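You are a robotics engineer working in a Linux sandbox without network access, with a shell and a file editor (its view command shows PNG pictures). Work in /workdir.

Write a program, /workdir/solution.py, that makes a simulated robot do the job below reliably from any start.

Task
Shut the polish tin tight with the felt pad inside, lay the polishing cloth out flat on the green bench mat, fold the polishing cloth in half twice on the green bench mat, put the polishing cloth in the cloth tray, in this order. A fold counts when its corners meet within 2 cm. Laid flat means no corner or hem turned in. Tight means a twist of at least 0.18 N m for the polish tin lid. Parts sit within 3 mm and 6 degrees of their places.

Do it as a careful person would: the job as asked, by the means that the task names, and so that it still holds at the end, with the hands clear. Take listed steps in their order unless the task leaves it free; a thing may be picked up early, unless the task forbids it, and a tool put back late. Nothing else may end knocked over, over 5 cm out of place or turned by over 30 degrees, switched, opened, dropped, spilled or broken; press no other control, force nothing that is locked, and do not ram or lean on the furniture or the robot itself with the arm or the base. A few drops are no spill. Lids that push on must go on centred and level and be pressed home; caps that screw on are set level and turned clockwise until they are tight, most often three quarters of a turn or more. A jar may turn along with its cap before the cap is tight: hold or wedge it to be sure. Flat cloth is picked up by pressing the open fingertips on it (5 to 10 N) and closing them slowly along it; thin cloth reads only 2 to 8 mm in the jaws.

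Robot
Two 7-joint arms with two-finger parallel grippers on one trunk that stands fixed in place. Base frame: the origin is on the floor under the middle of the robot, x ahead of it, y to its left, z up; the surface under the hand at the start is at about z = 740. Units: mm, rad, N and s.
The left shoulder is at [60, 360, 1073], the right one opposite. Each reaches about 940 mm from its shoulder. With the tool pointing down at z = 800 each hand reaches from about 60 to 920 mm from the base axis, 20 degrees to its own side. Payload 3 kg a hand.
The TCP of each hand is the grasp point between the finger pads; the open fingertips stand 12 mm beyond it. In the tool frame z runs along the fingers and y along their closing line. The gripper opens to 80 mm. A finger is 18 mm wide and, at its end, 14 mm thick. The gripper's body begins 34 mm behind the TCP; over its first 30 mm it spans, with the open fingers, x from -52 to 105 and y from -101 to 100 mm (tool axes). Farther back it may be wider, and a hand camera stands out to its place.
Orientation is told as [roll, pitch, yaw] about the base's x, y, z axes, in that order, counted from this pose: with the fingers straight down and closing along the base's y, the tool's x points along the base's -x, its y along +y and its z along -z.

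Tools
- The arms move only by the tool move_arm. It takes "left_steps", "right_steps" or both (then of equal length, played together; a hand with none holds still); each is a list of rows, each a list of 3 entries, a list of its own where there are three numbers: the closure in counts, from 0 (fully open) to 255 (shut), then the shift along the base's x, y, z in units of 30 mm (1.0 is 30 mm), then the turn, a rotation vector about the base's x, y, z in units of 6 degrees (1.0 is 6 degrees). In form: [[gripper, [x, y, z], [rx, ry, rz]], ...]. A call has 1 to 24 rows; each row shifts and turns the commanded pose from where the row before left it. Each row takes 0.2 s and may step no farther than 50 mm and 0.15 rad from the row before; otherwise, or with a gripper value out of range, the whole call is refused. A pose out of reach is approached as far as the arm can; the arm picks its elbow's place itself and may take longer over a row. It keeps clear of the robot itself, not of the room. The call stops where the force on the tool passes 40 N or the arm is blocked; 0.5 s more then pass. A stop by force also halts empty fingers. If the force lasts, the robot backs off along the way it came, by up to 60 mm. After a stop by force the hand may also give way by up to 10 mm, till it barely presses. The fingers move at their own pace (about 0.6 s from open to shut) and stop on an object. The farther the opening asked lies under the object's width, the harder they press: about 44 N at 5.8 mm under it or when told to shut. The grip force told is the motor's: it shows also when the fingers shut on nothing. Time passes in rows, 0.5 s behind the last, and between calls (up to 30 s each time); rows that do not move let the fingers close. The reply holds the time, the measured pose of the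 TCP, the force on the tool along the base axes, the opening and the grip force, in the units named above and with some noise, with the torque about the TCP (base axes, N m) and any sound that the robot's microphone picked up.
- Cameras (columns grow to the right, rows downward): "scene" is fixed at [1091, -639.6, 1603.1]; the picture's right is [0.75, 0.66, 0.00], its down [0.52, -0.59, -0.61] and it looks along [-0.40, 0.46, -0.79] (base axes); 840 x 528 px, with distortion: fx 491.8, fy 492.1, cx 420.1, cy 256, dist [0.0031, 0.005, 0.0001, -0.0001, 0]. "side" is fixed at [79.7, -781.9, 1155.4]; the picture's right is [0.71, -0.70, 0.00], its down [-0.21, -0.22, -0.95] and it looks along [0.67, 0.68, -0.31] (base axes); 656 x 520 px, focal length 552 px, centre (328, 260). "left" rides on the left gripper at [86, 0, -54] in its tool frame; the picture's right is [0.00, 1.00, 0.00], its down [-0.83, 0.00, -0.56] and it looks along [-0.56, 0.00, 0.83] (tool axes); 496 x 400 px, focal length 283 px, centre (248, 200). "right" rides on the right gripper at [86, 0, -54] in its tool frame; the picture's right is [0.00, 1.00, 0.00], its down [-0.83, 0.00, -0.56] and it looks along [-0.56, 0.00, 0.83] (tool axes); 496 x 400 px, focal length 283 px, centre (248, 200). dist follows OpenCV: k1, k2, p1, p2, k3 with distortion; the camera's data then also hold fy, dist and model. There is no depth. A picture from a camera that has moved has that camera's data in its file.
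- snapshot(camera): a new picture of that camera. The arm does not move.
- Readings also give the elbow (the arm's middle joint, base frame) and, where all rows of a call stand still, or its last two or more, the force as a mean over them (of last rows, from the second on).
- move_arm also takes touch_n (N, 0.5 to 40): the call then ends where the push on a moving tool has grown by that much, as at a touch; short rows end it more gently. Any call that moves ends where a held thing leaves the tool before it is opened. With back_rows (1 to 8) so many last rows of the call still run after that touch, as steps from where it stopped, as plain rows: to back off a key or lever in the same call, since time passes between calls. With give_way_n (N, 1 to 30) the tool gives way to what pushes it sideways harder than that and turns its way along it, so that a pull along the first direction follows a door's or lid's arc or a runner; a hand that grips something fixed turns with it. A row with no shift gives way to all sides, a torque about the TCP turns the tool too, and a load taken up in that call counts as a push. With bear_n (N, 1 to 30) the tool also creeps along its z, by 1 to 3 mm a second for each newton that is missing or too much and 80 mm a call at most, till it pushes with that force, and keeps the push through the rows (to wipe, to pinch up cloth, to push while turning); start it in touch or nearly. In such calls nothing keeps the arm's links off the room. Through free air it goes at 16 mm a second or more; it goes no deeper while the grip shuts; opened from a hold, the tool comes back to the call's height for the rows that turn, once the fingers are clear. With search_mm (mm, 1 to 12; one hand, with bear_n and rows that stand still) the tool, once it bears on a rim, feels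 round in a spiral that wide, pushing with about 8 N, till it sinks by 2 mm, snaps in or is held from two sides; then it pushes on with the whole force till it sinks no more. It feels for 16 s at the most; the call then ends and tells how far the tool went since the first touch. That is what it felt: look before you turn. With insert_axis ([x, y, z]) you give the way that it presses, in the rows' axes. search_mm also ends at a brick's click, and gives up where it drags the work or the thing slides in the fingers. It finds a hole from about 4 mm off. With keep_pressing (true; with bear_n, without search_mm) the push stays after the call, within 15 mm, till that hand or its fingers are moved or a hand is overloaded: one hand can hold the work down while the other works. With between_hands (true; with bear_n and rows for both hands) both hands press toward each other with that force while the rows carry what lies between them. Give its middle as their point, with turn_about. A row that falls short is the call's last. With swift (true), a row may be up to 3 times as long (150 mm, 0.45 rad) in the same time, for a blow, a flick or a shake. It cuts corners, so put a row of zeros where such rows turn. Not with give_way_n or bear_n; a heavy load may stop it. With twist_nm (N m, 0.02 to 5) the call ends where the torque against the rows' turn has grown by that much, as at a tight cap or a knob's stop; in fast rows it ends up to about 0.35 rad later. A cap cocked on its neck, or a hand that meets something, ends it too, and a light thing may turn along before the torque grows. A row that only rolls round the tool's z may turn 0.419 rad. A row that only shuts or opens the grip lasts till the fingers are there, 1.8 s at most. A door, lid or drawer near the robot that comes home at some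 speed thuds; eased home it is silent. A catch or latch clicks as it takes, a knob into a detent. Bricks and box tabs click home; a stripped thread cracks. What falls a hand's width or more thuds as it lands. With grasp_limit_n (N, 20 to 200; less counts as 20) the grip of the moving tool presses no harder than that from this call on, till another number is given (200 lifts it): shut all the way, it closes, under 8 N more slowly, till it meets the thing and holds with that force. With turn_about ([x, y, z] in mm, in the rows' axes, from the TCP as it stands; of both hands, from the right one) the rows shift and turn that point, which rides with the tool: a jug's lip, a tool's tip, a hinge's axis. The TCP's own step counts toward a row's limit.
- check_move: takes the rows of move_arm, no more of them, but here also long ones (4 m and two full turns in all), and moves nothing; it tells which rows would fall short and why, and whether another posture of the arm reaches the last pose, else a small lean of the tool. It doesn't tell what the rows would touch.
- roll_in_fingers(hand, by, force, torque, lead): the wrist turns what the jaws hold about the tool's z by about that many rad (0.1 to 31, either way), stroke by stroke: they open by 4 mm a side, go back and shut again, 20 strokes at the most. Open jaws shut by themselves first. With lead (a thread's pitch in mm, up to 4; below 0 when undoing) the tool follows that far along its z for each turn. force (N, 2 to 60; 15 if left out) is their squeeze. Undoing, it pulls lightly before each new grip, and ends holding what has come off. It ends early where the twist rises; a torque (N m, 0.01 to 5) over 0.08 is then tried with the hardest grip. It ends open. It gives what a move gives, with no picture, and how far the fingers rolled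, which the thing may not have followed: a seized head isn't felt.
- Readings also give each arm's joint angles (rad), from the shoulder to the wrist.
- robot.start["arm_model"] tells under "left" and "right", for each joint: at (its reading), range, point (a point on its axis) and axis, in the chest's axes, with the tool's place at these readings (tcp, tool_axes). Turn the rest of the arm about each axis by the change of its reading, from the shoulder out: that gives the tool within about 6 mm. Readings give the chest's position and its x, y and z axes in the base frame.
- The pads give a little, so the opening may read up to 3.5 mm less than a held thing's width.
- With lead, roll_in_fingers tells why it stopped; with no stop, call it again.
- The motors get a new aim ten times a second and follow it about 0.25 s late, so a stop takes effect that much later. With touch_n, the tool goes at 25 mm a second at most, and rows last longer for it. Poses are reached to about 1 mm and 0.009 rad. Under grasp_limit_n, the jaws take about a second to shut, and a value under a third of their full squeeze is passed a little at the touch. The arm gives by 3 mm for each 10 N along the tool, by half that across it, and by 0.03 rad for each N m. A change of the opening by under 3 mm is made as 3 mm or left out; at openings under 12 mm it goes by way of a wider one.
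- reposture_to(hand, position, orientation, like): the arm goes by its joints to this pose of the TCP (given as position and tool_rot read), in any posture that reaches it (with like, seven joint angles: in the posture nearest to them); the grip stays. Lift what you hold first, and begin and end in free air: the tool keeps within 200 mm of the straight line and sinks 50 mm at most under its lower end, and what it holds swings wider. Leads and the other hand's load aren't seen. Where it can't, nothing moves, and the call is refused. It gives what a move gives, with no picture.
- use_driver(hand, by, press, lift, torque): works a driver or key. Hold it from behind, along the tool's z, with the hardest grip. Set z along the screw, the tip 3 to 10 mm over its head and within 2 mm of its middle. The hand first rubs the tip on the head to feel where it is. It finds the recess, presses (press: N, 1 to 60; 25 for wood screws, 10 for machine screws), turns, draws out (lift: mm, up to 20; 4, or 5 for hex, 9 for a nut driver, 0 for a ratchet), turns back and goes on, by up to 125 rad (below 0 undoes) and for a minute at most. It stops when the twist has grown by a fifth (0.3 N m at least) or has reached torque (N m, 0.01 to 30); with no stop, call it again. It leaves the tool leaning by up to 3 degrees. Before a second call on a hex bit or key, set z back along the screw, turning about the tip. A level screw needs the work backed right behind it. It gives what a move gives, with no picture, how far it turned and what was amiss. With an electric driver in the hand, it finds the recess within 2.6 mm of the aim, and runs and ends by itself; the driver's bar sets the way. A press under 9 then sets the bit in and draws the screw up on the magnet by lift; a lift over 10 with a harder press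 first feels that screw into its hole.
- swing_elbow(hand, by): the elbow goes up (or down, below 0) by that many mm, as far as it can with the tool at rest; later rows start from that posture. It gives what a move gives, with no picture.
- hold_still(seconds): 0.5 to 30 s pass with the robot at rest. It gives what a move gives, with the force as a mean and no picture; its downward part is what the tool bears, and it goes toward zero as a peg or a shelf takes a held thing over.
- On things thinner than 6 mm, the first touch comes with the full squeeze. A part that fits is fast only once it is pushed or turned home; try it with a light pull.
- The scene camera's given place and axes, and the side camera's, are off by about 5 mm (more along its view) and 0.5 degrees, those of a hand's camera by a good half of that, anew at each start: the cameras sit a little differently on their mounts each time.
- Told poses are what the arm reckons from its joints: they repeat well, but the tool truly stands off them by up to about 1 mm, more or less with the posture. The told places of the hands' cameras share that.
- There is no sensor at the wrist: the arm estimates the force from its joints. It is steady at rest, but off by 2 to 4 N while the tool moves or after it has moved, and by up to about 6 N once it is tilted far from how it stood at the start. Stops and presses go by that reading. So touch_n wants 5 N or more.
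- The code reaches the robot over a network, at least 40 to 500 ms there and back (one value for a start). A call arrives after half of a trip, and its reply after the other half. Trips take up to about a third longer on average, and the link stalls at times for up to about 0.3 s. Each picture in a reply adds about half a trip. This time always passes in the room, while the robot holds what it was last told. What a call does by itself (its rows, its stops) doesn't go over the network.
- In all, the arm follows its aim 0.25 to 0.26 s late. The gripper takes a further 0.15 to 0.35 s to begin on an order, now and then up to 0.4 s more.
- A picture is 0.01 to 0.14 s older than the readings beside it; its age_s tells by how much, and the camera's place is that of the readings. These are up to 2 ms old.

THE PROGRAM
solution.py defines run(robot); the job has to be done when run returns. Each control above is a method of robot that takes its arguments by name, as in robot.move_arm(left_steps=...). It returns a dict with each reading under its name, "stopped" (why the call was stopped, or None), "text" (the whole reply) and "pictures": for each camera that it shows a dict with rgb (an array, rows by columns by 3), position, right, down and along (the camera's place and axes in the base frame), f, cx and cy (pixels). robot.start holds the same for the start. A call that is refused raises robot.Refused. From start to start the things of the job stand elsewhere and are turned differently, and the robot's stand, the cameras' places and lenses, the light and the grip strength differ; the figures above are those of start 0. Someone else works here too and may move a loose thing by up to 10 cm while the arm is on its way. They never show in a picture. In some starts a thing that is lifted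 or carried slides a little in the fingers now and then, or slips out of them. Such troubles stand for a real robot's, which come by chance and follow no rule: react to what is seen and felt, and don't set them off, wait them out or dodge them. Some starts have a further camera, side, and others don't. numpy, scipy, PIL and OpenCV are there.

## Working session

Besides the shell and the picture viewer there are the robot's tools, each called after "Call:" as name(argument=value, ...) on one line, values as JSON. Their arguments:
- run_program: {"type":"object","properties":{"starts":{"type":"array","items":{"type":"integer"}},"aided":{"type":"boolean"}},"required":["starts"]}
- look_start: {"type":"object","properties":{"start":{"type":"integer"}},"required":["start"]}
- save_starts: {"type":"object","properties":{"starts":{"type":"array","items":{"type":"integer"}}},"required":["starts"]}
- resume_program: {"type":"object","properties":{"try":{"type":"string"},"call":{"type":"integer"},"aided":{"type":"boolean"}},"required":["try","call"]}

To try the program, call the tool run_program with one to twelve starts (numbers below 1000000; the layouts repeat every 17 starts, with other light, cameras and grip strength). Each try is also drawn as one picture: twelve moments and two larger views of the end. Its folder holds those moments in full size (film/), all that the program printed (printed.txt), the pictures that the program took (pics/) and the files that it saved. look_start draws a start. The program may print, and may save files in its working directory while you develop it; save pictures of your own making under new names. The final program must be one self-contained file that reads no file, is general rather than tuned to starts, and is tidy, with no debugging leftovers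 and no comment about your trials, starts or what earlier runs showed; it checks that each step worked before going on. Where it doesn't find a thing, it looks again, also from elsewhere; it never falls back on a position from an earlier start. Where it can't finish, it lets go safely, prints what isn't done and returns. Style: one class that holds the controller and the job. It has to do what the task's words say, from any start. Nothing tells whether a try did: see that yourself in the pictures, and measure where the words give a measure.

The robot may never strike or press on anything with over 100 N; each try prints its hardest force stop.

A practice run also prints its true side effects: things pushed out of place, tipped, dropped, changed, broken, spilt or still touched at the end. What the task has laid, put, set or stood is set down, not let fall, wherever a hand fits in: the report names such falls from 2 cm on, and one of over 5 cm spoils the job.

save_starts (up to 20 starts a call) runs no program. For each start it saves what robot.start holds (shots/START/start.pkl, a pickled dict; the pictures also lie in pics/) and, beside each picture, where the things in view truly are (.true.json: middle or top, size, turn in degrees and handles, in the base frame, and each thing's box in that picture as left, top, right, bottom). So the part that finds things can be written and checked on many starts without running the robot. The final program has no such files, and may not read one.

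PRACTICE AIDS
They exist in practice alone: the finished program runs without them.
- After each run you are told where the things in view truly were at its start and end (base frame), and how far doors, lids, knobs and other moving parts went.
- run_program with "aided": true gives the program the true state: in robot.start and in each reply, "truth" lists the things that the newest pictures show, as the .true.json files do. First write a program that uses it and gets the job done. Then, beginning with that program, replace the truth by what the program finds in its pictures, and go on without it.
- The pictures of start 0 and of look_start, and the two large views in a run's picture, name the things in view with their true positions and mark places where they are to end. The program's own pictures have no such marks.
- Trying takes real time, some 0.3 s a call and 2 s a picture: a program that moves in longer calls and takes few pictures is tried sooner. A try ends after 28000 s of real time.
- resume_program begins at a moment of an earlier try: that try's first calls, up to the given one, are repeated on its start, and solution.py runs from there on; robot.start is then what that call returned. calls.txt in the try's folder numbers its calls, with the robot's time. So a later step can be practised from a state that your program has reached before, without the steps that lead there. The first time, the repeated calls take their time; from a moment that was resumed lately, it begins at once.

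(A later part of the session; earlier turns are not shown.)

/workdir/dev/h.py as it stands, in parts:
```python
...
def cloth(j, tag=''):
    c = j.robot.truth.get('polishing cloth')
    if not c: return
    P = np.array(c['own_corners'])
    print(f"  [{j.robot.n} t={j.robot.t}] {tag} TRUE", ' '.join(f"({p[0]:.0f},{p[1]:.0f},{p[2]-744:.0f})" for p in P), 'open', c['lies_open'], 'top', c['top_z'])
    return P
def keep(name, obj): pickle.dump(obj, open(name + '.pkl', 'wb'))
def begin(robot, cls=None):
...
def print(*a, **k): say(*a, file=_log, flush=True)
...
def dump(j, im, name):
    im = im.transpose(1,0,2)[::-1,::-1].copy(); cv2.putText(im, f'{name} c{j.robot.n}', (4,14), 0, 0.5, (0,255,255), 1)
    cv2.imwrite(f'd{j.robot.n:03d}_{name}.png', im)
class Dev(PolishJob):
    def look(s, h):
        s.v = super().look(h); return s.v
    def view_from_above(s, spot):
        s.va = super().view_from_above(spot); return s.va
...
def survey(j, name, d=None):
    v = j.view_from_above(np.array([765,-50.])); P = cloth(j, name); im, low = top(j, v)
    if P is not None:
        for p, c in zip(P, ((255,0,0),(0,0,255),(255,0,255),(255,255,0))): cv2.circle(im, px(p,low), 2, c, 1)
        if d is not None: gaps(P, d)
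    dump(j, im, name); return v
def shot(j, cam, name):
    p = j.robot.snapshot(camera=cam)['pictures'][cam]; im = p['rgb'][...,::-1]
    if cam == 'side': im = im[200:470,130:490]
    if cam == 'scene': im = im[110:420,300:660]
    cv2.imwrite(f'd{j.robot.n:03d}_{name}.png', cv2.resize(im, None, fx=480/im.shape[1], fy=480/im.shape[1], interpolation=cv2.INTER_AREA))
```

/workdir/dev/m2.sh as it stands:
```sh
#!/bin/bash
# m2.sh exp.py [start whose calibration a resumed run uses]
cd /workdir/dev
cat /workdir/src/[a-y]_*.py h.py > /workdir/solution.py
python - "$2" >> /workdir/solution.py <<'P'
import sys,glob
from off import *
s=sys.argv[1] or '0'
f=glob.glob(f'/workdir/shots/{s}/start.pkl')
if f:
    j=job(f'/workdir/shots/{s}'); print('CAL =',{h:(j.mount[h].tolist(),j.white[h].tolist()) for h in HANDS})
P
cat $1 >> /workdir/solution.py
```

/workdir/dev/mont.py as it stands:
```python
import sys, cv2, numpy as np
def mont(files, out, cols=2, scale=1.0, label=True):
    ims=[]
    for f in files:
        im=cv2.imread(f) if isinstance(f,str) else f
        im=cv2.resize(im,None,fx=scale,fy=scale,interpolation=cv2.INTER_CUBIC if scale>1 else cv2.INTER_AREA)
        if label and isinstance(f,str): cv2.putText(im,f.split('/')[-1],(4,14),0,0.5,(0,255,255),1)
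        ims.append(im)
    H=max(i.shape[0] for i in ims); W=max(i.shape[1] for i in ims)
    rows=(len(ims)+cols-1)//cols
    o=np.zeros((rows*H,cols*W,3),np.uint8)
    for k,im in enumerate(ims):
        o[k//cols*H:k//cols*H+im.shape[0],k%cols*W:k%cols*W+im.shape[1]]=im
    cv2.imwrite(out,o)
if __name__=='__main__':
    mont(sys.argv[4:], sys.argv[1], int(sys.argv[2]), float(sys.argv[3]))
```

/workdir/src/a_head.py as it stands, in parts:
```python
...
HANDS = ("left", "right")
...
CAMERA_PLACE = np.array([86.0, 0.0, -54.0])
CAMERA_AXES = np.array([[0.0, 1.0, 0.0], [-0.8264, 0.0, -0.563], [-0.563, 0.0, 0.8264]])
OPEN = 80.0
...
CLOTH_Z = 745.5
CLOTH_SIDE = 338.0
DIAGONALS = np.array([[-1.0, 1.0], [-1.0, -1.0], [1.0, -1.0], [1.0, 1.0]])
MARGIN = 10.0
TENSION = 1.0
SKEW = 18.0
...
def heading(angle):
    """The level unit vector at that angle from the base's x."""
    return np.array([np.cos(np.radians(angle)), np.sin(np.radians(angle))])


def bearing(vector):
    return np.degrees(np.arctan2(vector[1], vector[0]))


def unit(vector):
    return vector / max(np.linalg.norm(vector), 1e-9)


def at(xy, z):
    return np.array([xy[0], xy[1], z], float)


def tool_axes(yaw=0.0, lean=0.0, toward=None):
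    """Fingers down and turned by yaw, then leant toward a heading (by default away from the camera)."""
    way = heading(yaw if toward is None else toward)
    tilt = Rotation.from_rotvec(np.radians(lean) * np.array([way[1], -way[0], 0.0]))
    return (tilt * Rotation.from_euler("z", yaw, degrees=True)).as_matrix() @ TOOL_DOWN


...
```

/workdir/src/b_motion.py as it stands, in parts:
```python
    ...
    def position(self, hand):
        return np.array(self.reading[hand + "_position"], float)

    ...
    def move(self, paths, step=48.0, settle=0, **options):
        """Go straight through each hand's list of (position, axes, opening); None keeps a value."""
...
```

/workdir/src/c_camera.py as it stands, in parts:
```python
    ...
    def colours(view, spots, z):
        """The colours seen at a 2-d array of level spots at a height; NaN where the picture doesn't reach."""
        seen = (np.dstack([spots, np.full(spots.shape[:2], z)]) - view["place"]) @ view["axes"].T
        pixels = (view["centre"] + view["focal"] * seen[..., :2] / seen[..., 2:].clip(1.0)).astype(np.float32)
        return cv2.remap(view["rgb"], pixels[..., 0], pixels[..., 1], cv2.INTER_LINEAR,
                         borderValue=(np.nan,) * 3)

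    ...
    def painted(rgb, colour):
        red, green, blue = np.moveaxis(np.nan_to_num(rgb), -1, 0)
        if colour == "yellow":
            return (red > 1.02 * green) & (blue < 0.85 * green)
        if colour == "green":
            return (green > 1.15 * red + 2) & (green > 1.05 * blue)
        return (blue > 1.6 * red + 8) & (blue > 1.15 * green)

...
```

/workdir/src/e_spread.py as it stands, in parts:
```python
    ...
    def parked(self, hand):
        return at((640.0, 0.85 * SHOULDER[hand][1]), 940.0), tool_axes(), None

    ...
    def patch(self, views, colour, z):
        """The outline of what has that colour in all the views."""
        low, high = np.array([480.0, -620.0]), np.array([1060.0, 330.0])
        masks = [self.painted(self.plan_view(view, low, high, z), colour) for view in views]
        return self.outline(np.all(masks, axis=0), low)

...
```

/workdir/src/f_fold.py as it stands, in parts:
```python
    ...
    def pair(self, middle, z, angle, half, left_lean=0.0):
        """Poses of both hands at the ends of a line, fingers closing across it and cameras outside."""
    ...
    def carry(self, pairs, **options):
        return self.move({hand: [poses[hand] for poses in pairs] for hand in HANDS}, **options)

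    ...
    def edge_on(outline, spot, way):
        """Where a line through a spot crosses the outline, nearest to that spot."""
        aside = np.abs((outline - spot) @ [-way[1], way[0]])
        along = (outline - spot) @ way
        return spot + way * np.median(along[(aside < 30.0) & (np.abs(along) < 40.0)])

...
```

```bash
cd /workdir/dev; cat e30.py; echo ------; cat base.py; echo -----; cat e38.py; echo ----; cat disc.py; echo ----; cat off.py; cat dm.py
```

```text
def run(robot):
    b = B(robot); b.quiet=True
    phi=18; d=u2(-phi); n=u2(90-phi)
    Hm=np.array([632.4,-25,0]); O=Hm+d*170
    L=Hm+d*6.3; R=O-d*13
    RL, RR = ori(-phi,22,-phi), ori(180-phi)
    b.go(left=[([600,200,880],ori(0,10),cnt(54)),([600,150,880],ori(0,10),cnt(54))], right=[([700,-250,900],ori(80),cnt(54)),([720,-200,850],ori(160-phi),cnt(54))], wait=2)
    b.go(left=(L+[0,0,810],RL,None), right=(R+[0,0,810],RR,None), wait=1)
    b.snap('left')
    P={'left':(L[:2],RL),'right':(R[:2],RR)}
    rep=press(b,P,48,8,[[255,Z,Z]])
    print([(rep[h+'_position'], rep[h+'_force'], rep[h+'_grip_width'], rep[h+'_finger_force']) for h in P])
    half=np.linalg.norm(R-L)/2; c0=(L+R)/2
    def both(p,z,phi):
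        d=u2(-phi); p=np.array([p[0],p[1],z])
        return {'left':(p-d*half,ori(-phi,22,-phi),None),'right':(p+d*half,ori(180-phi),None)}
    path(b,[both(c0,810,phi)],step=15)
    b.snap('left'); show(b,'side'); show(b,'scene')
    path(b,[both(c0,945,phi)],step=25,wait=2)
    show(b,'side'); show(b,'scene')
    u=n; F=c0-u*150
    path(b,[both(F+u*180,925,phi), both(F+u*165,908,phi), both(F+u*110,852,phi)], step=20)
    show(b,'side')
    path(b,[both(F+u*50,790,phi), both(F+u*18,770,phi)], step=20)
    show(b,'side'); show(b,'scene')
    b.go(left=(None,None,cnt(20)), right=(None,None,cnt(20)), wait=1)
    b.go(left=(b.pos('left')+[0,0,70],None,None), right=(b.pos('right')+[0,0,70],None,None))
    overview(b)
------
import time, json, pickle
import numpy as np, cv2
from scipy.spatial.transform import Rotation as Rot

DOWN = np.diag([-1.0, 1.0, -1.0])
def ori(yaw=0.0, lean=0.0, toward=0.0):
    """yaw about z (deg), then fingers lean by `lean` deg toward base direction `toward` (deg)."""
    t = np.radians(toward)
    axis = np.array([np.sin(t), -np.cos(t), 0.0])
    return Rot.from_rotvec(axis*np.radians(lean)).as_matrix() @ Rot.from_euler('z', yaw, degrees=True).as_matrix() @ DOWN

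class B:
    def __init__(s, robot):
        s.r = robot; s.last = robot.start; s.n = 0; s.t0 = time.time()
        s.grip = {h: float(np.clip(255*(1-s.last[h+'_grip_width']/80), 0, 255)) for h in ('left','right')}
        for h in s.grip:
            if s.last[h+'_finger_force'] > 5: s.grip[h] = 255
        s.truth = robot.start.get('truth')
    def pos(s, h): return np.array(s.last[h+'_position'], float)
    def rot(s, h): return Rot.from_euler('xyz', s.last[h+'_tool_rot']).as_matrix() @ DOWN
    def note(s, rep, tag=''):
        s.n += 1
        if 'left_position' in rep: s.last = rep
        if rep.get('truth'): s.truth = rep['truth']
        o = f"[{s.n}] {tag} t={rep.get('time')} real={time.time()-s.t0:.0f} stop={str(rep.get('stopped'))[:70]}"
        for h in getattr(s,'hands',('left','right')):
            if h+'_position' in rep:
                o += f"\n     {h[0]} p={rep[h+'_position']} r={rep[h+'_tool_rot']} F={rep[h+'_force']} M={rep[h+'_moment']} w={rep[h+'_grip_width']} ff={rep[h+'_finger_force']}"
        extra = [l for l in rep['text'].split('\n') if not l.startswith(('left_','right_','time','chest','left joints','right joints','stopped in'))]
        if extra: o += '\n     ' + ' | '.join(extra)[:500]
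        if not getattr(s,"quiet",False) or rep.get("stopped") or "out of reach" in rep["text"]: print(o)
        return rep
    def cloth(s):
        t = s.truth
        if isinstance(t, dict): t = t.get('things', t)
        for x in t or []:
            if x['name']=='polishing cloth': return x
    def thing(s, name):
        t = s.truth
        if isinstance(t, dict): t = t.get('things', t)
        for x in t or []:
            if x['name']==name: return x
    def snap(s, cam):
        rep = s.r.snapshot(camera=cam); s.n += 1
        if rep.get('truth'): s.truth = rep['truth']
        return rep['pictures'][cam]
    def play(s, paths, tag='', **kw):
        """paths: hand -> list of (p, R, grip) absolute poses."""
        rows = {}
        for h, path in paths.items():
            p, R = s.pos(h), s.rot(h); rr = []
            for q, Q, g in path:
                rr.append([float(g), ((np.array(q)-p)/30).tolist(), (Rot.from_matrix(Q@R.T).as_rotvec()/np.radians(6)).tolist()])
                p, R = np.array(q,float), Q
            rows[h] = rr; s.grip[h] = path[-1][2]
        n = len(next(iter(rows.values()))); s.hands = tuple(rows)
        for i in range(0, n, 24):
            rep = s.note(s.r.move_arm(**{h+'_steps': rr[i:i+24] for h, rr in rows.items()}, **kw), tag)
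            if rep['stopped']: break
        return rep
    def go(s, left=None, right=None, step=40, turn=0.13, wait=0, tag='', **kw):
        """each hand: waypoint (p,R,g) or list of them; None entries keep."""
        T = {h: (t if isinstance(t, list) else [t]) for h, t in (('left',left),('right',right)) if t is not None}
        cur = {h: (s.pos(h), s.rot(h), s.grip[h]) for h in T}
        paths = {h: [] for h in T}
        for k in range(len(next(iter(T.values())))):
            nxt = {h: tuple(c if v is None else v for c, v in zip(cur[h], T[h][k])) for h in T}
            rv = {h: Rot.from_matrix(nxt[h][1]@cur[h][1].T).as_rotvec() for h in T}
            n = max(1, *[int(np.ceil(max(np.linalg.norm(np.array(nxt[h][0])-cur[h][0])/step, np.linalg.norm(rv[h])/turn))) for h in T])
            for h in T:
                for i in range(1, n+1):
                    a = i/n
                    paths[h].append((cur[h][0]+(np.array(nxt[h][0])-cur[h][0])*a, Rot.from_rotvec(rv[h]*a).as_matrix()@cur[h][1], nxt[h][2]))
                cur[h] = (np.array(nxt[h][0],float), nxt[h][1], nxt[h][2])
        for h in T: paths[h] += [paths[h][-1]]*wait
        return s.play(paths, tag, **kw)
    def raw(s, tag='', **kw):
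        s.hands = tuple(h for h in ('left','right') if h+'_steps' in kw)
        for h in s.hands: s.grip[h] = kw[h+'_steps'][-1][0]
        return s.note(s.r.move_arm(**kw), tag)
def cnt(w): return float(np.clip(255*(1-w/80), 0, 255))
def show(b, cam='scene'):
    b.snap(cam); c = b.cloth()
    print('   CLOTH', None if c is None else {k: c[k] for k in c if k not in ('name','corners')})
def pinch(b, targets, w=40, force=7, z0=765, rows=10):
    """targets: hand -> (xy, R)"""
    b.go(**{h: [([*xy, max(z0+40, 0)], R, cnt(w)), ([*xy, z0], R, cnt(w))] for h, (xy, R) in targets.items()}, tag='over')
    for h, (xy, R) in targets.items():
        b.go(**{h: ([*xy, 748], R, cnt(w))}, step=3, touch_n=5, tag='touch')
        g0 = cnt(w)
        b.raw(**{h+'_steps': [[g0,[0,0,0],[0,0,0]]]*3 + [[g0+(255-g0)*(i+1)/rows,[0,0,0],[0,0,0]] for i in range(rows)]+[[255,[0,0,0],[0,0,0]]]*2}, bear_n=force, tag='pinch')
def reach(h, p, R):
    z = R[:,2]; d = np.array(p,float) - 207*z - np.array([60, 360 if h=='left' else -360, 1073])
    a = d@z; r = np.linalg.norm(d-a*z)
    return np.hypot(a, r-88)
def lean_for(h, p, yaw=0, lim=708):
    for a in range(0, 31):
        if reach(h, p, ori(yaw, a)) <= lim: return a
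    return 30
def overview(b):
    b.go(left=([620,330,950],ori(),None), right=([690,-50,1040],ori(0,-10),None), step=45)
    show(b,'right')
def drag(b, moves, depth=1.5):
    """moves: hand -> (xy0, xy1)"""
    R = {h: ori(0, max(lean_for(h,[*m[0],758]), lean_for(h,[*m[1],758]))) for h, m in moves.items()}
    off = {h: -R[h][:2,2]*14 for h in moves}
    b.go(**{h: [([*(m[0]+off[h]),830],R[h],255), ([*(m[0]+off[h]),768],R[h],255)] for h,m in moves.items()}, step=45)
    for h, m in moves.items():
        b.go(**{h: ([*(m[0]+off[h]),748],R[h],255)}, step=3, touch_n=5, tag='touch')
    b.go(**{h: ([*(m[1]+off[h]), b.pos(h)[2]-depth],R[h],255) for h,m in moves.items()}, step=6, tag='drag')
    b.go(**{h: (b.pos(h)+[0,0,70],None,None) for h in moves})
Z = [0,0,0]
def pinch2(b, T, w=26, force=6, rows=3):
    """T: hand -> (tip xy, yaw)"""
    P = {}
    for h,(xy,yaw) in T.items():
        R = ori(yaw, lean_for(h,[*xy,758],yaw)); P[h] = (np.array(xy,float)-R[:2,2]*13, R)
    g0 = cnt(w)
    b.go(**{h: [([*p,830],R,g0), ([*p,767],R,g0)] for h,(p,R) in P.items()}, step=45, tag='over')
    for h,(p,R) in P.items():
        b.go(**{h: ([*p,748],R,g0)}, step=3, touch_n=5, tag='touch')
        b.raw(**{h+'_steps': [[g0,Z,Z]]*3 + [[g0+(255-g0)*(i+1)/rows,Z,Z] for i in range(rows)]}, bear_n=force, tag='pinch')
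    b.go(**{h: (b.pos(h)+[0,0,20],None,255) for h in P}, step=10, tag='lift')
    return all(b.last[h+'_grip_width']>1 for h in P)
def drag2(b, h, p0, p1, force=4):
    R = ori(0, max(lean_for(h,[*p0,758]), lean_for(h,[*p1,758]))); off = -R[:2,2]*8
    b.go(**{h: [([*(p0+off),830],R,255), ([*(p0+off),767],R,255)]}, step=45)
    b.go(**{h: ([*(p0+off),748],R,255)}, step=3, touch_n=5, tag='touch')
    d = np.array([*(np.array(p1)-p0),0.]); n = int(np.ceil(np.linalg.norm(d)/6))
    b.raw(**{h+'_steps': [[255,Z,Z]]*2+[[255,(d/n/30).tolist(),Z]]*n}, bear_n=force, insert_axis=[0,0,-1], tag='drag')
    b.go(**{h: (b.pos(h)+[0,0,70],None,None)})
def pinch3(b, T, w=54, force=8, **kw):
    """T: hand -> (tip xy, R)"""
    P = {h: (np.array(xy,float)-R[:2,2]*10, R) for h,(xy,R) in T.items()}
    g0 = cnt(w)
    b.go(**{h: [([*p,830],R,g0), ([*p,768],R,g0)] for h,(p,R) in P.items()}, step=45, tag='over')
    b.go(**{h: ([*p,748],R,g0) for h,(p,R) in P.items()}, step=3, touch_n=5, tag='touch')
    b.raw(**{h+'_steps': [[g0,Z,Z]]*5 + [[255,Z,Z]]*2 for h in P}, bear_n=force, insert_axis=[0,0,-1], tag='pinch', **kw)
    b.go(**{h: (b.pos(h)+[0,0,20],None,255) for h in P}, step=10, tag='lift')
    return all(b.last[h+'_grip_width']>1 for h in P)
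def path(b, W, **kw): return b.go(left=[w['left'] for w in W], right=[w['right'] for w in W], **kw)
def corners(b):
    b.snap('right'); return np.array(b.cloth()['own_corners'])
def press(b, P, w, force, tail, **kw):
    g0 = cnt(w)
    b.go(**{h: [([*p,b.pos(h)[2] if b.pos(h)[2]<830 else 830],R,g0), ([*p,764],R,g0)] for h,(p,R) in P.items()}, step=45, tag='over')
    return b.raw(**{h+'_steps': [[g0,Z,Z]]*6 + (tail[h] if isinstance(tail,dict) else tail) for h in P}, bear_n=force, insert_axis=[0,0,-1], tag='press', **kw)
def rake(b, T, w=60, force=8, rows=8, keep=1.0, z0=765, **kw):
    """T: hand -> (outer finger inner-face xy, unit dir (outer->inner), yaw, tilt deg). inner finger stays."""
    P = {}; tail = {}
    for h,(o,d,yaw,tilt) in T.items():
        d = np.array(d,float); o = np.array(o,float)
        R = ori(yaw, tilt, np.degrees(np.arctan2(d[1],d[0])))
        P[h] = (o+d*w/2-R[:2,2]*12, R)
        sh = [*(d*keep*w/2/rows/30), 0]
        tail[h] = [[cnt(w*(1-(i+1)/rows)), sh, Z] for i in range(rows)]
    return press(b, P, w, force, tail, **kw)
def lift(b, hs, dz=50): b.go(**{h: (b.pos(h)+[0,0,dz],None,255) for h in hs}, step=15, tag='lift')
def unrake(b, T, w, rows=4, z=766):
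    b.go(**{h: (b.pos(h)*[1,1,0]+[0,0,z],None,None) for h in T}, step=15)
    b.raw(**{h+'_steps': [[cnt(w*(i+1)/rows), [*(-np.array(T[h][1])*w/2/rows/30),0], Z] for i in range(rows)]+[[cnt(w),Z,Z]]*2 for h in T})
    b.go(**{h: (b.pos(h)+[0,0,45],None,None) for h in T})
def chk(b, **T):
    rows = {}
    for h, W in T.items():
        p, R = b.pos(h), b.rot(h); rr = []
        for q, Q in W:
            rr.append([128, ((np.array(q)-p)/30).tolist(), (Rot.from_matrix(Q@R.T).as_rotvec()/np.radians(6)).tolist()]); p, R = np.array(q,float), Q
        rows[h+'_steps'] = rr
    return b.r.check_move(**rows)
def u2(a): return np.array([np.cos(np.radians(a)), np.sin(np.radians(a)), 0.])
def nip(b, T, s=18, w=64, force=6, **kw):
    """T: hand -> (corner xy, inward deg, lean); camera outward"""
    P = {}
    for h,(c,a,lean) in T.items():
        R = ori(a, lean, a)
        P[h] = (np.array(c,float)[:2]+u2(a)[:2]*s-R[:2,2]*12, R)
    return press(b, P, w, force, [[255,Z,Z]], **kw)
def pair(x, y, z, psi, half, ll=12, lr=12, tw=0):
    n = u2(90-psi); p = np.array([x,y,z],float)
    aL, aR = -psi-90+tw, -psi+90-tw
    return dict(left=(p+n*half, ori(aL, ll, aL), None), right=(p-n*half, ori(aR, lr, aR), None))
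SH = {'left': np.array([60,360,1073.]), 'right': np.array([60,-360,1073.])}
def reaching(h, p, yaw, lim=700):
    t = np.degrees(np.arctan2(*(np.array(p)-SH[h])[1::-1]))
    for a in range(0, 46):
        if reach(h, p, ori(yaw, a, t)) <= lim: break
    return ori(yaw, a, t)
def drags(b, M, force=4, zhi=830, z0=766, step=8):
    """M: hand -> (contact xy from, to); both at once"""
    P = {}
    for h,(p0,p1) in M.items():
        p0,p1 = np.array(p0,float),np.array(p1,float)
        far = max((p0,p1), key=lambda q: np.linalg.norm(q-SH[h][:2]))
        t = np.degrees(np.arctan2(*(far-SH[h][:2])[::-1]))
        for a in range(0,27):
            R = ori(t,a,t)
            if reach(h,[*far,790],R) <= 704: break
        al = np.radians(a); off = -u2(t)[:2]*(12*np.sin(al)-(9*np.cos(al) if a>3 else 0))
        P[h] = (p0+off, p1+off, R, 9*np.sin(al)+12*np.cos(al)-12)
    b.go(**{h: [([*p0,zhi],R,255), ([*p0,z0+dz],R,255)] for h,(p0,p1,R,dz) in P.items()}, step=45)
    n = int(np.ceil(max(np.linalg.norm(p[1]-p[0]) for p in P.values())/step))
    n = min(n,18)
    b.raw(**{h+'_steps': [[255,Z,Z]]*6+[[255,[*((p1-p0)/n/30),0],Z]]*n for h,(p0,p1,R,dz) in P.items()}, bear_n=force, insert_axis=[0,0,-1], tag='drag')
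    b.go(**{h: (b.pos(h)+[0,0,45],None,None) for h in P})
def peek(b, h, tgt, az, dist=150, lean=0):
    """camera looks at tgt from direction az+180"""
    R = ori(az, lean, az)
    view = R@np.array([-0.56,0,0.83]); cam = np.array(tgt,float)-view*dist
    p = cam - R@np.array([86,0,-54.])
    b.go(**{h:(p,R,0)}, wait=3); b.snap(h)
-----
def run(robot):
    b = B(robot); b.quiet=True
    T=('polish tin','polish tin lid')
    def st():
        b.snap('left')
        print('   ',[(b.thing(n)['centre'],b.thing(n)['yaw']) for n in T])
    b.go(left=([675,246,830],ori(-80),0)); R=ori(60)
    b.go(left=([675,246,830],R,0),wait=2)
    for thr in (0.05,0.1,0.15):
        b.raw(left_steps=[[0,Z,Z]]*3+[[0,Z,[0,0,-0.25]]]*8,twist_nm=thr); print('air',thr,b.last['stopped'],b.last['left_moment'])
    b.go(left=([675,246,783],R,0),step=15)
    b.raw(left_steps=[[255,Z,Z]])
    for thr in (0.15,0.2,0.25,0.3,0.35):
        b.raw(left_steps=[[255,Z,Z]]*8,bear_n=30,keep_pressing=True); m0=b.last['left_moment'][2]
        b.raw(left_steps=[[255,Z,Z]]*3+[[255,Z,[0,0,-0.25]]]*8,bear_n=30,twist_nm=thr); print(thr,m0,b.last['stopped'],b.last['left_moment'],b.last['left_force'],b.last['left_tool_rot']); st()
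----
from cal import *
import sys
def cam(p,e):
    A=np.array([p['right'],p['down'],p['along']]); R=A.T@AX
    return dict(rgb=p['rgb'],o=np.array(p['position'])+R@e[:3],A=AX@Rot.from_rotvec(e[3:]).as_matrix().T@R.T)
def sample(c,P,im):
    d=(P-c['o'])@c['A'].T; u=(np.array([247.5,199.5])+283.1*d[...,:2]/d[...,2:]).astype(np.float32)
    return cv2.remap(im,u[...,0],u[...,1],cv2.INTER_LINEAR,borderMode=cv2.BORDER_REPLICATE)
def polar(c,ctr,z,rr,im,n=72):
    a=np.linspace(0,2*np.pi,n,endpoint=False); D=np.stack([np.cos(a),np.sin(a)],1)
    P=ctr+D[:,None]*rr[None,:,None]
    return sample(c,np.dstack([P,np.full(P.shape[:2],z)]),im),D
def refine(c,ctr,z,r):
    G=cv2.GaussianBlur(c['rgb'].astype(np.float32).mean(2),(0,0),0.7)
    for span in (3,1.6):
        rr=r+np.arange(-span,span+.01,0.1); v,D=polar(c,ctr,z,rr,G); g=-np.gradient(v,axis=1)
        w=np.clip(g-0.6*g.max(1,keepdims=True),0,None)+1e-9; Q=ctr+D*((w*rr).sum(1)/w.sum(1))[:,None]
        s=least_squares(lambda x:np.linalg.norm(Q-x[:2],axis=1)-x[2],[*ctr,r],loss='cauchy',f_scale=0.3); ctr,r=s.x[:2],s.x[2]
    return ctr,r,np.median(abs(s.fun))
if __name__=='__main__':
  for g in ([8.8,7.5,-7,9],[8.4,7.1,-7,9],[9.3,8,-7.2,9]):
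    E={}; off=[]
    for s in range(12):
        st=pickle.load(open(f'../runs/053_start{s}/start.pkl','rb'))
        e,u,sc=edges(st['pictures']['left']['rgb'],80,g); e=fit(u,80,g,e).x
        for h in ('left','right'): off.append(np.array(st['pictures'][h]['position'])-st[h+'_position'])
        for t,n,z,r in (('pad','felt pad',752,21),('lid','polish tin lid',752,28.5),('tin','polish tin',780,26)):
            for view in (t,'survey'):
                d=pickle.load(open(f'../runs/053_start{s}/{view}.pkl','rb')); T=d['truth']; T=T['things'] if isinstance(T,dict) else T
                tr=np.array([x for x in T if x['name']==n][0]['centre'][:2])
                c=cam(d['pic'],e); ctr,rad,res=refine(c,tr,z,r); ctr,rad,res=refine(c,ctr,z,r)
                E.setdefault((t,view),[]).append([*(ctr-tr),rad,res])
    for k,v in E.items(): v=np.array(v); print(k,v.mean(0).round(2),v.std(0).round(2))
    print(np.mean(off,0),np.std(off,0))
----
import sys,pickle,glob,time; sys.path.insert(0,'/workdir/dev')
import numpy as np, cv2
from mont import mont
exec(''.join(open(f).read() for f in sorted(glob.glob('/workdir/src/[a-y]_*.py'))))
class Fake:
    def __init__(s,start): s.start=start
    def snapshot(s,camera): return {'pictures':{camera:s.pic}}
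def job(run):
    st=pickle.load(open(run+'/start.pkl','rb')); r=Fake(st); j=PolishJob(r)
    for h in HANDS: assert j.calibrate(h,st['pictures'][h])
    return j
def view(j,run,tag,h):
    d=pickle.load(open(f'{run}/{tag}.pkl','rb')); j.robot.pic=d['pic']; T=d['truth']; T=T['things'] if isinstance(T,dict) else T
    return j.look(h), {x['name']:x for x in T}
import sys,glob
from mont import mont
# dm.py cols scale glob...
F=[f for g in sys.argv[3:] for f in sorted(glob.glob('/workdir/runs/'+g))]
mont(F,'/workdir/v/m.png',int(sys.argv[1]),float(sys.argv[2]),label=False)
```

```bash
cd /workdir; ls runs/061_start3 runs/061_start3/pics runs/053_start0; cat runs/061_start3/log.txt; cat shots/0/pics/*scene*.true.json 2>/dev/null | head -120; ls shots
```

```text
runs/053_start0:
calls.txt
film
film.png
lid.pkl
over.pkl
pad.pkl
pics
printed.txt
solution.py
start.pkl
survey.pkl
tin.pkl

runs/061_start3:
calls.txt
d009_p.png
d010_p.png
d012_p.png
d013_p.png
d015_up.png
d021_fold1.png
film
film.png
log.txt
pics
printed.txt
solution.py

runs/061_start3/pics:
073_right.json
073_right.png
075_right.json
075_right.png
078_left.json
078_left.png
079_right.json
079_right.png
084_left.json
084_left.png
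085_right.json
085_right.png
087_left.json
087_left.png
088_right.json
088_right.png
090_side.json
090_side.png
098_right.json
098_right.png
  [2 t=109.9]  TRUE (568,142,1) (571,-198,1) (911,-199,1) (907,134,1) open 1.0 top 761.0
  ends left [568.4 144.8 906.6 135.8] [568.3 143.7 904.6 134.8]
  ends right [ 572.4 -198.8  912.8 -196.6] [ 571.4 -197.8  913.7 -197.7]
{'left': array([736.8, 119.8]), 'right': array([ 742.4, -185.2])}
[(array([737.3, 119.2, 757.3]), [-0.002, -0.005, -1.548], [0.05, 0.04, 0.09], 3.8), (array([ 743. , -185. ,  758.8]), [-0.002, 0.002, 1.587], [0.04, -0.03, 0.21], 3.2)]
  [10 t=123.9] pinched TRUE (588,146,1) (593,-198,1) (893,-200,1) (888,137,1) open 0.91 top 761.0
  [13 t=125.4] 40 TRUE (594,145,1) (598,-197,1) (885,-199,1) (877,140,1) open 0.87 top 797.0
  [15 t=127.6] up TRUE (723,148,38) (732,-191,34) (732,-199,37) (737,139,40) open 0.08 top 947.0
  [21 t=140.7] fold1 TRUE (714,150,3) (599,-172,2) (601,-181,1) (717,138,1) open 0.53 top 761.0
     top-bottom (inward, leftward): left [-6.6 10.5] right [-4.7  7.9] max all 350
{"time_s": 0.0, "things": [{"name": "polish tin", "centre": [675.0, 250.0, 760.0], "size": [56.0, 56.0, 40.0], "yaw": -78.0, "tilt": 0, "foot_top_z": [740.0, 780.0], "box": [514, 156, 537, 182]}, {"name": "felt pad", "centre": [795.0, 379.0, 746.0], "size": [42.0, 42.0, 12.0], "yaw": -65.0, "tilt": 0, "foot_top_z": [740.0, 752.0], "box": [582, 161, 600, 175]}, {"name": "polish tin lid", "centre": [816.0, 239.0, 746.0], "size": [58.0, 58.0, 12.0], "yaw": -101.0, "tilt": 0, "foot_top_z": [740.0, 752.0], "box": [558, 191, 583, 211]}, {"name": "polishing cloth", "centre": [765.0, -29.0, 759.0], "corners": [[660.0, 30.0, 745.0], [696.0, -147.0, 745.0], [876.0, -73.0, 768.0], [822.0, 87.0, 745.0]], "top_z": 794.0, "own_corners":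 [[660.0, 30.0, 745.0], [696.0, -147.0, 745.0], [853.0, -97.0, 745.0], [822.0, 87.0, 745.0]], "lies_open": 0.33, "box": [432, 213, 540, 296]}, {"name": "green bench mat", "top": [765.0, -50.0, 744.0], "size": [430.0, 410.0], "yaw": -90.0}, {"name": "cloth tray", "top": [765.0, -415.0, 744.0], "size": [229.0, 229.0], "yaw": -90.0}, {"name": "cloth tray", "centre": [765.0, -415.0, 755.0], "size": [235.0, 235.0, 30.0], "yaw": -90.0, "tilt": 0, "foot_top_z": [740.0, 770.0], "box": [277, 298, 454, 469]}]}0
1
10
11
12
13
14
15
16
2
3
4
5
6
7
8
9
```

```bash
cd /workdir; tail -30 runs/061_start3/calls.txt | cut -c1-150; head -20 runs/061_start3/printed.txt
```

```text
47 96.3 s move_arm
48 97.2 s move_arm
49 99.0 s move_arm
50 99.0 s snapshot
51 101.7 s move_arm
52 103.9 s move_arm
53 105.4 s move_arm
54 108.3 s move_arm
55 108.3 s snapshot
56 109.9 s move_arm
57 109.9 s snapshot
58 114.3 s move_arm
59 114.3 s snapshot
60 114.8 s snapshot
61 116.3 s move_arm
62 117.2 s move_arm
63 123.9 s move_arm
64 124.0 s snapshot
65 124.1 s snapshot
66 125.4 s move_arm
67 125.5 s snapshot
68 125.6 s snapshot
69 127.6 s move_arm
70 127.7 s snapshot
71 130.5 s move_arm
72 134.8 s move_arm
73 136.1 s move_arm
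74 137.2 s move_arm
75 140.7 s move_arm
76 140.8 s snapshot
```

View /workdir/runs/061_start3/d021_fold1.png

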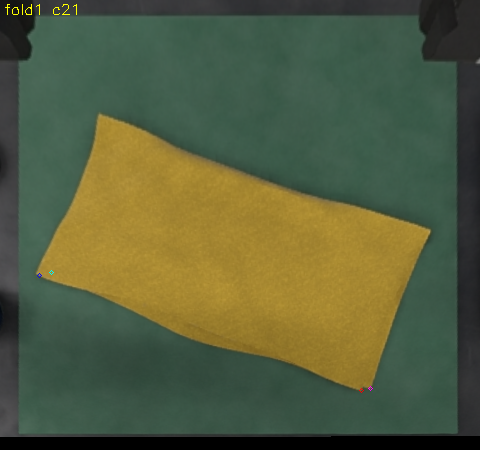

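```bash
cd /workdir/dev; sed -i 's/^MARGIN = 10.0/MARGIN = 0.0/' ../src/a_head.py
cat > e51.py <<'E'
def close(j, hand, spot, yaw, z, name, lean=0, r=45):
    ax = tool_axes(yaw, lean); look = ax @ CAMERA_AXES[2]; cam = at(spot, CLOTH_Z) - look * z
    j.move({hand: [(cam - ax @ CAMERA_PLACE, ax, OPEN)]}, settle=2)
    v = j.look(hand); g = np.dstack(np.meshgrid(np.arange(-r, r, .25), np.arange(-r, r, .25))) + spot
    im = np.nan_to_num(j.colours(v, g, CLOTH_Z)).clip(0,255).astype(np.uint8)[...,::-1].copy()
    P = cloth(j)
    for p, c in zip(P, ((255,0,0),(0,0,255),(255,0,255),(255,255,0))): cv2.circle(im, tuple(np.round((p[:2]-spot+r)*4).astype(int).tolist()), 2, c, -1)
    dump(j, im, name); keep(name, dict(v=v, P=P)); print(name, j.position(hand))
def run(robot):
    j = begin(robot, Dev)
    j.move({'right':[j.parked('right')]})
    L, R, M = np.array([716,144.]), np.array([600,-176.]), np.array([645,-15.])
    close(j,'left',L,-18,150,'L1'); close(j,'left',L,-63,150,'L2'); close(j,'left',L,-63,150,'L3',lean=20)
    close(j,'left',M,-18,150,'M1');  close(j,'left',M,-18,150,'M2',lean=20)
    j.move({'left':[j.parked('left')]})
    close(j,'right',R,-18,150,'R1'); close(j,'right',R,27,150,'R2'); close(j,'right',R,27,150,'R3',lean=20)
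E
./m2.sh e51.py 3
```

```text
(no output)
```

Call:
resume_program(try="061_start3", call=76, aided=true)

```text
start 3: the program ran to its end; ended at 161 s after 18 calls; force stops 0; side effects: none; picture: runs/062_start3/film.png
truly, at the start (base frame, mm): polish tin middle [674.0, 214.0, 760.0], turned -89.0 degrees; felt pad middle [747.0, 285.0, 746.0], turned -83.0 degrees; polish tin lid middle [827.0, 219.0, 746.0], turned -91.0 degrees; polishing cloth middle [765.0, -29.0, 759.0], its own corners [[660.0, 30.0, 745.0], [696.0, -147.0, 745.0], [853.0, -96.0, 745.0], [822.0, 88.0, 745.0]], 33% lying open; green bench mat top [765.0, -50.0, 744.0], turned -90.0 degrees; cloth tray top [765.0, -415.0, 744.0], turned -90.0 degrees; cloth tray middle [765.0, -415.0, 755.0], turned -90.0 degrees
truly, at the end (base frame, mm): polish tin middle [674.0, 214.0, 760.0], turned -89.0 degrees; felt pad middle [747.0, 285.0, 746.0], turned -83.0 degrees; polish tin lid middle [827.0, 219.0, 746.0], turned -91.0 degrees; polishing cloth middle [730.0, -45.0, 746.0], its own corners [[714.0, 150.0, 747.0], [599.0, -172.0, 746.0], [601.0, -181.0, 745.0], [717.0, 138.0, 745.0]], 53% lying open; green bench mat top [765.0, -50.0, 744.0], turned -90.0 degrees; cloth tray top [765.0, -415.0, 744.0], turned -90.0 degrees; cloth tray middle [765.0, -415.0, 755.0], turned -90.0 degrees
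```

```bash
cd /workdir/dev; cat ../runs/062_start3/log.txt | cut -c1-200; python dm.py 4 1 '062_start3/d*.png'
```

```text
  [3 t=144.5]  TRUE (714,150,3) (599,-172,2) (601,-181,1) (717,138,1) open 0.53 top 761.0
L1 [717.3 143.3 815. ]
  [5 t=146.9]  TRUE (714,150,3) (599,-172,2) (601,-181,1) (717,138,1) open 0.53 top 761.0
L2 [717.2 143.2 815.8]
  [7 t=148.6]  TRUE (714,150,3) (599,-172,2) (601,-181,1) (717,138,1) open 0.53 top 761.0
L3 [705.2 163.8 812.5]
  [9 t=151.0]  TRUE (714,150,3) (599,-172,2) (601,-181,1) (717,138,1) open 0.53 top 761.0
M1 [646.1 -15.3 815.2]
  [11 t=152.7]  TRUE (714,150,3) (599,-172,2) (601,-181,1) (717,138,1) open 0.53 top 761.0
M2 [624.2  -8.3 812. ]
  [14 t=156.8]  TRUE (714,150,3) (599,-172,2) (601,-181,1) (717,138,1) open 0.53 top 761.0
R1 [ 601.5 -175.9  816. ]
  [16 t=159.0]  TRUE (714,150,3) (599,-172,2) (601,-181,1) (717,138,1) open 0.53 top 761.0
R2 [ 601.2 -176.   814.8]
  [18 t=160.7]  TRUE (714,150,3) (599,-172,2) (601,-181,1) (717,138,1) open 0.53 top 761.0
R3 [ 580.1 -185.7  811.6]
```

View /workdir/v/m.png

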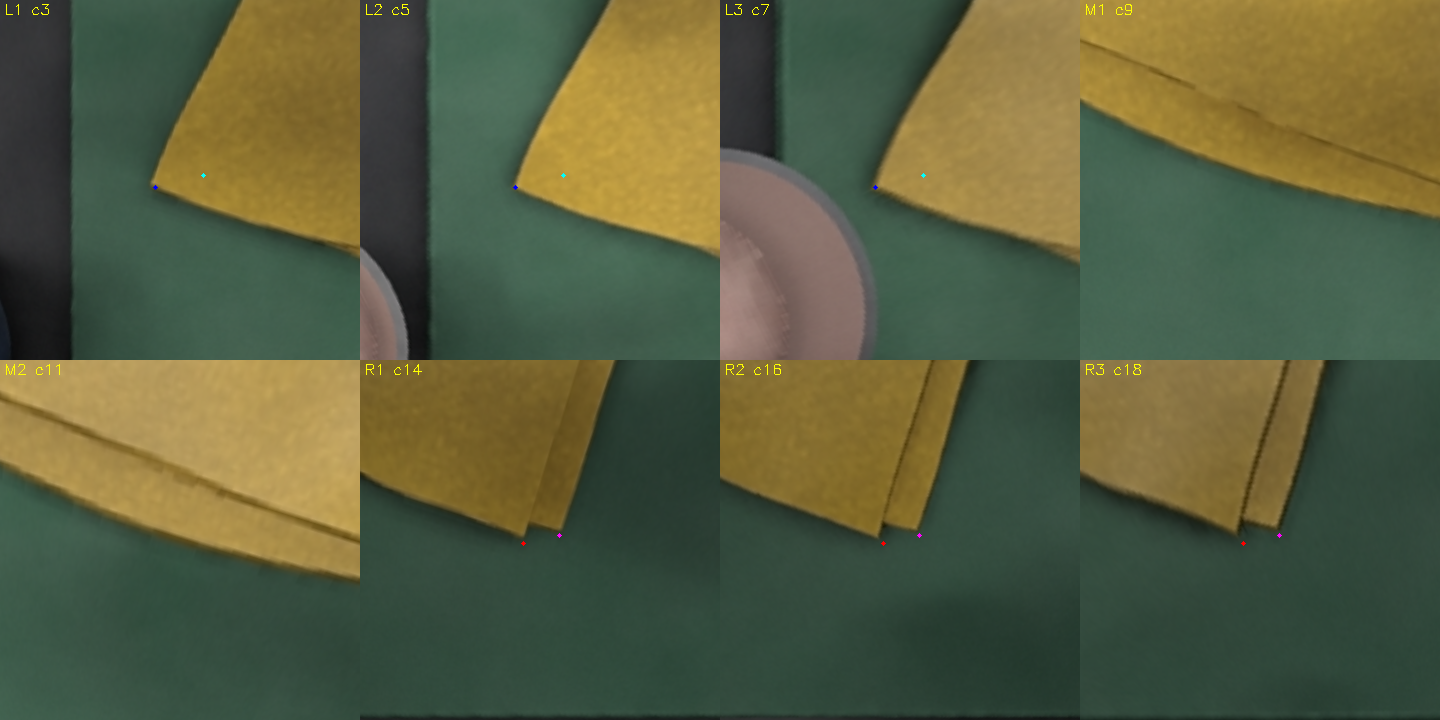

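```bash
cd /workdir/dev; cat > ../src/g_fold2.py <<'E'

    def peer_at(self, hand, spot, yaw):
        """A close, slanting picture of a spot of the cloth, seen along a heading."""
        axes = tool_axes(yaw, 20.0)
        camera = at(spot, CLOTH_Z) - 150.0 * axes @ CAMERA_AXES[2]
        self.move({hand: [(camera - axes @ CAMERA_PLACE, axes, OPEN)]}, settle=2)
        return self.look(hand)

    def layer_edges(self, view, spot, inward, length):
        """How far inward of a spot the cloth begins, and how much farther an upper layer's dark edge lies (or 0)."""
        depths, sides = np.arange(-25.0, 50.0, 0.25), np.arange(-length / 2, length / 2 + 0.1, 1.0)
        spots = spot + depths[None, :, None] * inward + sides[:, None, None] * np.array([-inward[1], inward[0]])
        rgb = np.nan_to_num(self.colours(view, spots, CLOTH_Z))
        begins = (np.cumsum(self.painted(rgb, "yellow"), axis=1) > 4).argmax(1) - 4
        shade = np.log(cv2.GaussianBlur(rgb[..., 0], (0, 0), sigmaX=1.2, sigmaY=1.0) + 5.0)
        valley = np.minimum(np.roll(shade, 6, axis=1), np.roll(shade, -6, axis=1)) - shade
        gaps, slopes = np.meshgrid(np.arange(2.0, 25.0, 0.25), np.arange(-0.16, 0.161, 0.01))
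        hem = np.polyval(np.polyfit(sides, depths[begins], 1), sides)
        lines = hem + gaps[..., None] + slopes[..., None] * sides
        darkness = map_coordinates(valley, np.broadcast_arrays(np.arange(len(sides)), (lines - depths[0]) * 4), order=1)
        darkness = darkness.clip(-0.1, 0.1).mean(2)
        self.dark = darkness.max()
        return hem.mean(), gaps.flat[darkness.argmax()] * (darkness.max() > 0.02)

    def fold_along(self, crease):
        way, side = heading(-SKEW), heading(90.0 - SKEW)
        outline = self.patch([self.view_from_above(self.mat.mean(0))], "yellow", CLOTH_Z)
        places = [crease + CLOTH_SIDE / 2 * (end * side - near * way) for near in (1, 0) for end in (1, -1)]
        tips = np.array([outline[(outline @ unit(place - outline.mean(0))).argmax()] for place in places], float)
        hem, back = tips[:2].mean(0), tips[2:].mean(0)
        way = unit(back - hem)
        side = np.array([-way[1], way[0]])
        back = self.edge_on(outline, back, way) - 13.0 * way
        view = self.peer_at("left", hem, bearing(way))
        edges = np.array([self.layer_edges(view, hem + aside * side, way, 30.0) for aside in (-24.0, 24.0)])
        print("  tips", tips.ravel(), "edges", edges.ravel(), self.dark)
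        hem = hem + way * (edges[:, 0].mean() + 6.3)
        middle, half, angle = (hem + back) / 2, np.linalg.norm(back - hem) / 2, bearing(way) + 180.0
        hover = self.pair(middle, 830.0, angle, half, 22.0)
        self.move({hand: [hover[hand]] for hand in HANDS})
        self.pinch({"left": (hem, hover["left"][1]), "right": (back, tool_axes(angle))}, 48.0)
        self.carry([self.pair(middle, z, angle, half + TENSION, 22.0) for z in (810.0, 945.0)], step=20.0)
        spine = np.array([self.mat[0, 0] + 140.0, self.mat[0, 1] + 68.0])
        self.lay_over(spine, 180.0 - SKEW, heading(270.0 - SKEW), half + TENSION, 22.0)
        return spine
E
cat >> h.py <<'E'
def gaps2(P):
    d = heading(-SKEW); n = heading(90-SKEW); c = P[:,:2].mean(0)
    print('     FOLD2 (along spine, outward):', ' '.join(f"{k}({(p[:2]-c)@d:.0f},{(p[:2]-c)@n:.0f},z{p[2]-744:.0f})" for k,p in zip('ABCD',P)), 'max %.1f' % max(np.linalg.norm(a-b) for a in P for b in P))
E
cat > e52.py <<'E'
class D2(Dev):
    def pinch(s, grips, opening):
        ok = super().pinch(grips, opening); shot(s,'left','p'); shot(s,'right','p'); cloth(s,'pinched'); return ok
    def lay_over(s,*a,**k):
        shot(s,'side','up'); shot(s,'left','up'); cloth(s,'up'); return super().lay_over(*a,**k)
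def run(robot):
    j = begin(robot, D2); j.mat=np.array([[555,-270],[977,172.]])
    crease = np.array([j.mat[0, 0] + 175.0, j.mat[:, 1].mean()]) + heading(-SKEW) * CLOTH_SIDE / 4
    j.fold_along(crease); survey(j,'fold2'); gaps2(cloth(j))
E
./m2.sh e52.py 3
```

```text
(no output)
```

Call:
resume_program(try="061_start3", call=76, aided=true)

```text
start 3: the program ran to its end; ended at 170 s after 16 calls; force stops 0; side effects: polish cloth is still touched; picture: runs/063_start3/film.png
truly, at the start (base frame, mm): polish tin middle [674.0, 214.0, 760.0], turned -89.0 degrees; felt pad middle [747.0, 285.0, 746.0], turned -83.0 degrees; polish tin lid middle [827.0, 219.0, 746.0], turned -91.0 degrees; polishing cloth middle [765.0, -29.0, 759.0], its own corners [[660.0, 30.0, 745.0], [696.0, -147.0, 745.0], [853.0, -96.0, 745.0], [822.0, 88.0, 745.0]], 33% lying open; green bench mat top [765.0, -50.0, 744.0], turned -90.0 degrees; cloth tray top [765.0, -415.0, 744.0], turned -90.0 degrees; cloth tray middle [765.0, -415.0, 755.0], turned -90.0 degrees
truly, at the end (base frame, mm): polish tin middle [673.0, 215.0, 760.0], turned -91.0 degrees; felt pad middle [747.0, 285.0, 746.0], turned -83.0 degrees; polish tin lid middle [827.0, 219.0, 746.0], turned -91.0 degrees; polishing cloth middle [651.0, 255.0, 828.0], its own corners [[606.0, 335.0, 783.0], [592.0, 304.0, 793.0], [591.0, 308.0, 782.0], [598.0, 317.0, 783.0]], 13% lying open; green bench mat top [765.0, -50.0, 744.0], turned -90.0 degrees; cloth tray top [765.0, -415.0, 744.0], turned -90.0 degrees
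```

```bash
cd /workdir/dev; cat > last.sh <<'E'
#!/bin/bash
# last.sh [cols scale]: log and montage of the newest run
r=$(ls /workdir/runs | tail -1); cat /workdir/runs/$r/log.txt | cut -c1-${W:-220}; grep -A12 Traceback /workdir/runs/$r/printed.txt
cd /workdir/dev; [ -n "$1" ] && python dm.py $1 $2 "$r/d*.png"; true
E
chmod +x last.sh; ./last.sh 3 0.9
```

```text
  tips [ 715.  152.  604. -182.  873.   91.  759. -240.] edges [-11.8  13.  -13.7  16.2] 0.09999998
  pinch {'left': (array([653.5, -12.7]), array([653.3, -14. , 759.9]), 2.6), 'right': (array([797.5, -67.5]), array([798.6, -67.4, 759.2]), 3.0)}
  [10 t=159.1] pinched TRUE (696,131,3) (605,-152,2) (606,-161,1) (707,128,1) open 0.46 top 784.0
  [13 t=161.9] up TRUE (661,-5,27) (662,-21,35) (658,-17,39) (662,-13,28) open 0.09 top 943.0
  [14] stop=None ('l', [688.5, 30.5, 935.0], [5.0, -1.8, -1.0], 2.6) ('r', [834.2, -20.9, 935.2], [-4.2, 0.3, -1.1], 2.4) right hand OOR: row 3 (row 3: the arm would meet the other arm; short by 5.0 mm and 0.017 rad)
  [16 t=170.4] fold2 TRUE (611,336,39) (594,306,49) (594,309,37) (601,318,39) open 0.13 top 936.0
  [16 t=170.4]  TRUE (611,336,39) (594,306,49) (594,309,37) (601,318,39) open 0.13 top 936.0
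     FOLD2 (along spine, outward): A(5,21,z39) B(-2,-13,z49) C(-3,-10,z37) D(1,1,z39) max 35.9
```

View /workdir/v/m.png

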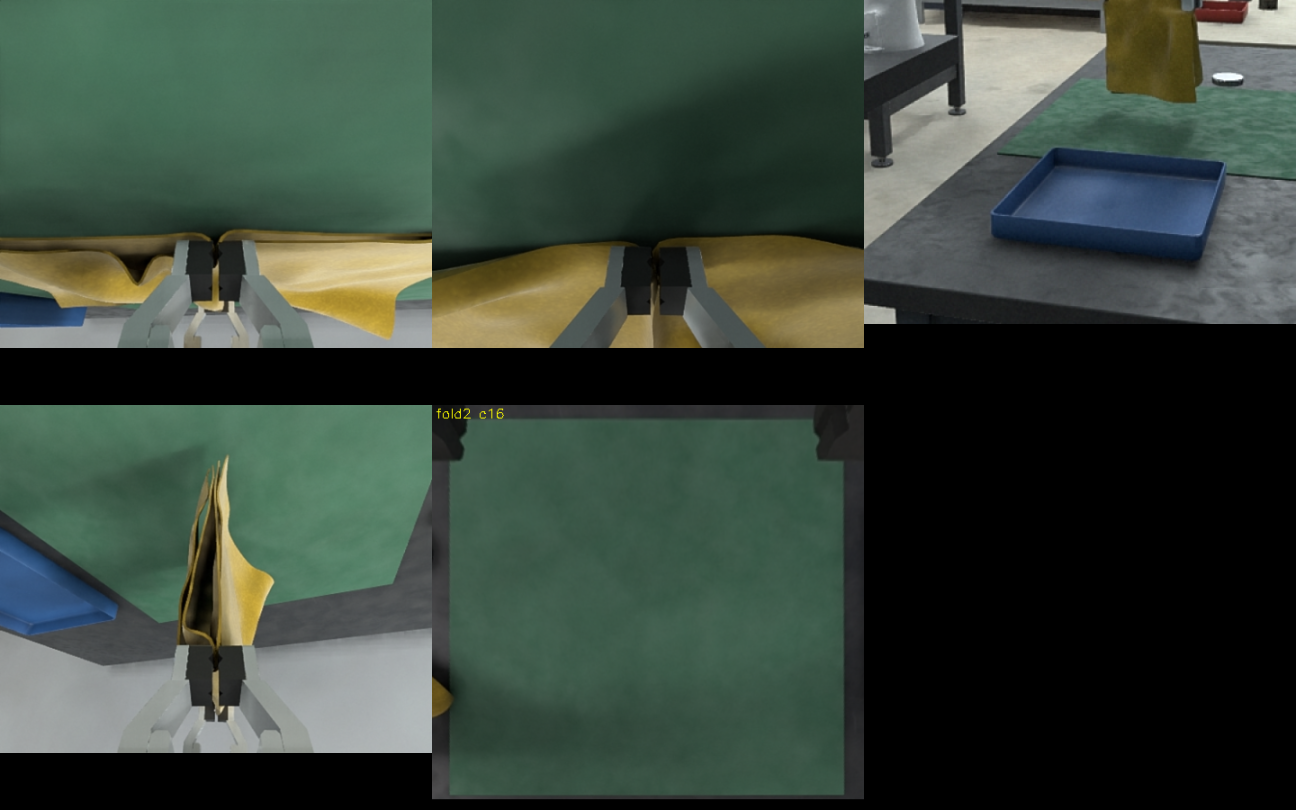

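```bash
cd /workdir/dev; python - <<'E'
import re
p='/workdir/src/g_fold2.py'; s=open(p).read()
s=s.replace("hem = hem + way * (edges[:, 0].mean() + 6.3)","hem = hem + way * (max(edges[:, 0].max() + 2.5, edges.sum(1).min() - SHORT) + 3.8)")
s=s.replace("spine = np.array([self.mat[0, 0] + 140.0, self.mat[0, 1] + 68.0])","spine = self.mat[0] + [125.0, 55.0]")
s=s.replace("self.lay_over(spine, 180.0 - SKEW, heading(270.0 - SKEW), half + TENSION, 22.0)","self.lay_over(spine, 180.0, heading(270.0), half + TENSION, 22.0)")
open(p,'w').write(s)
p='h.py'; s=open(p).read()
s=s.replace("d = heading(-SKEW); n = heading(90-SKEW); c = P","d = heading(0); n = heading(90); c = P")
open(p,'w').write(s)
E
sed -i '1i SHORT=4.0' e52.py; ./m2.sh e52.py 3
```

```text
(no output)
```

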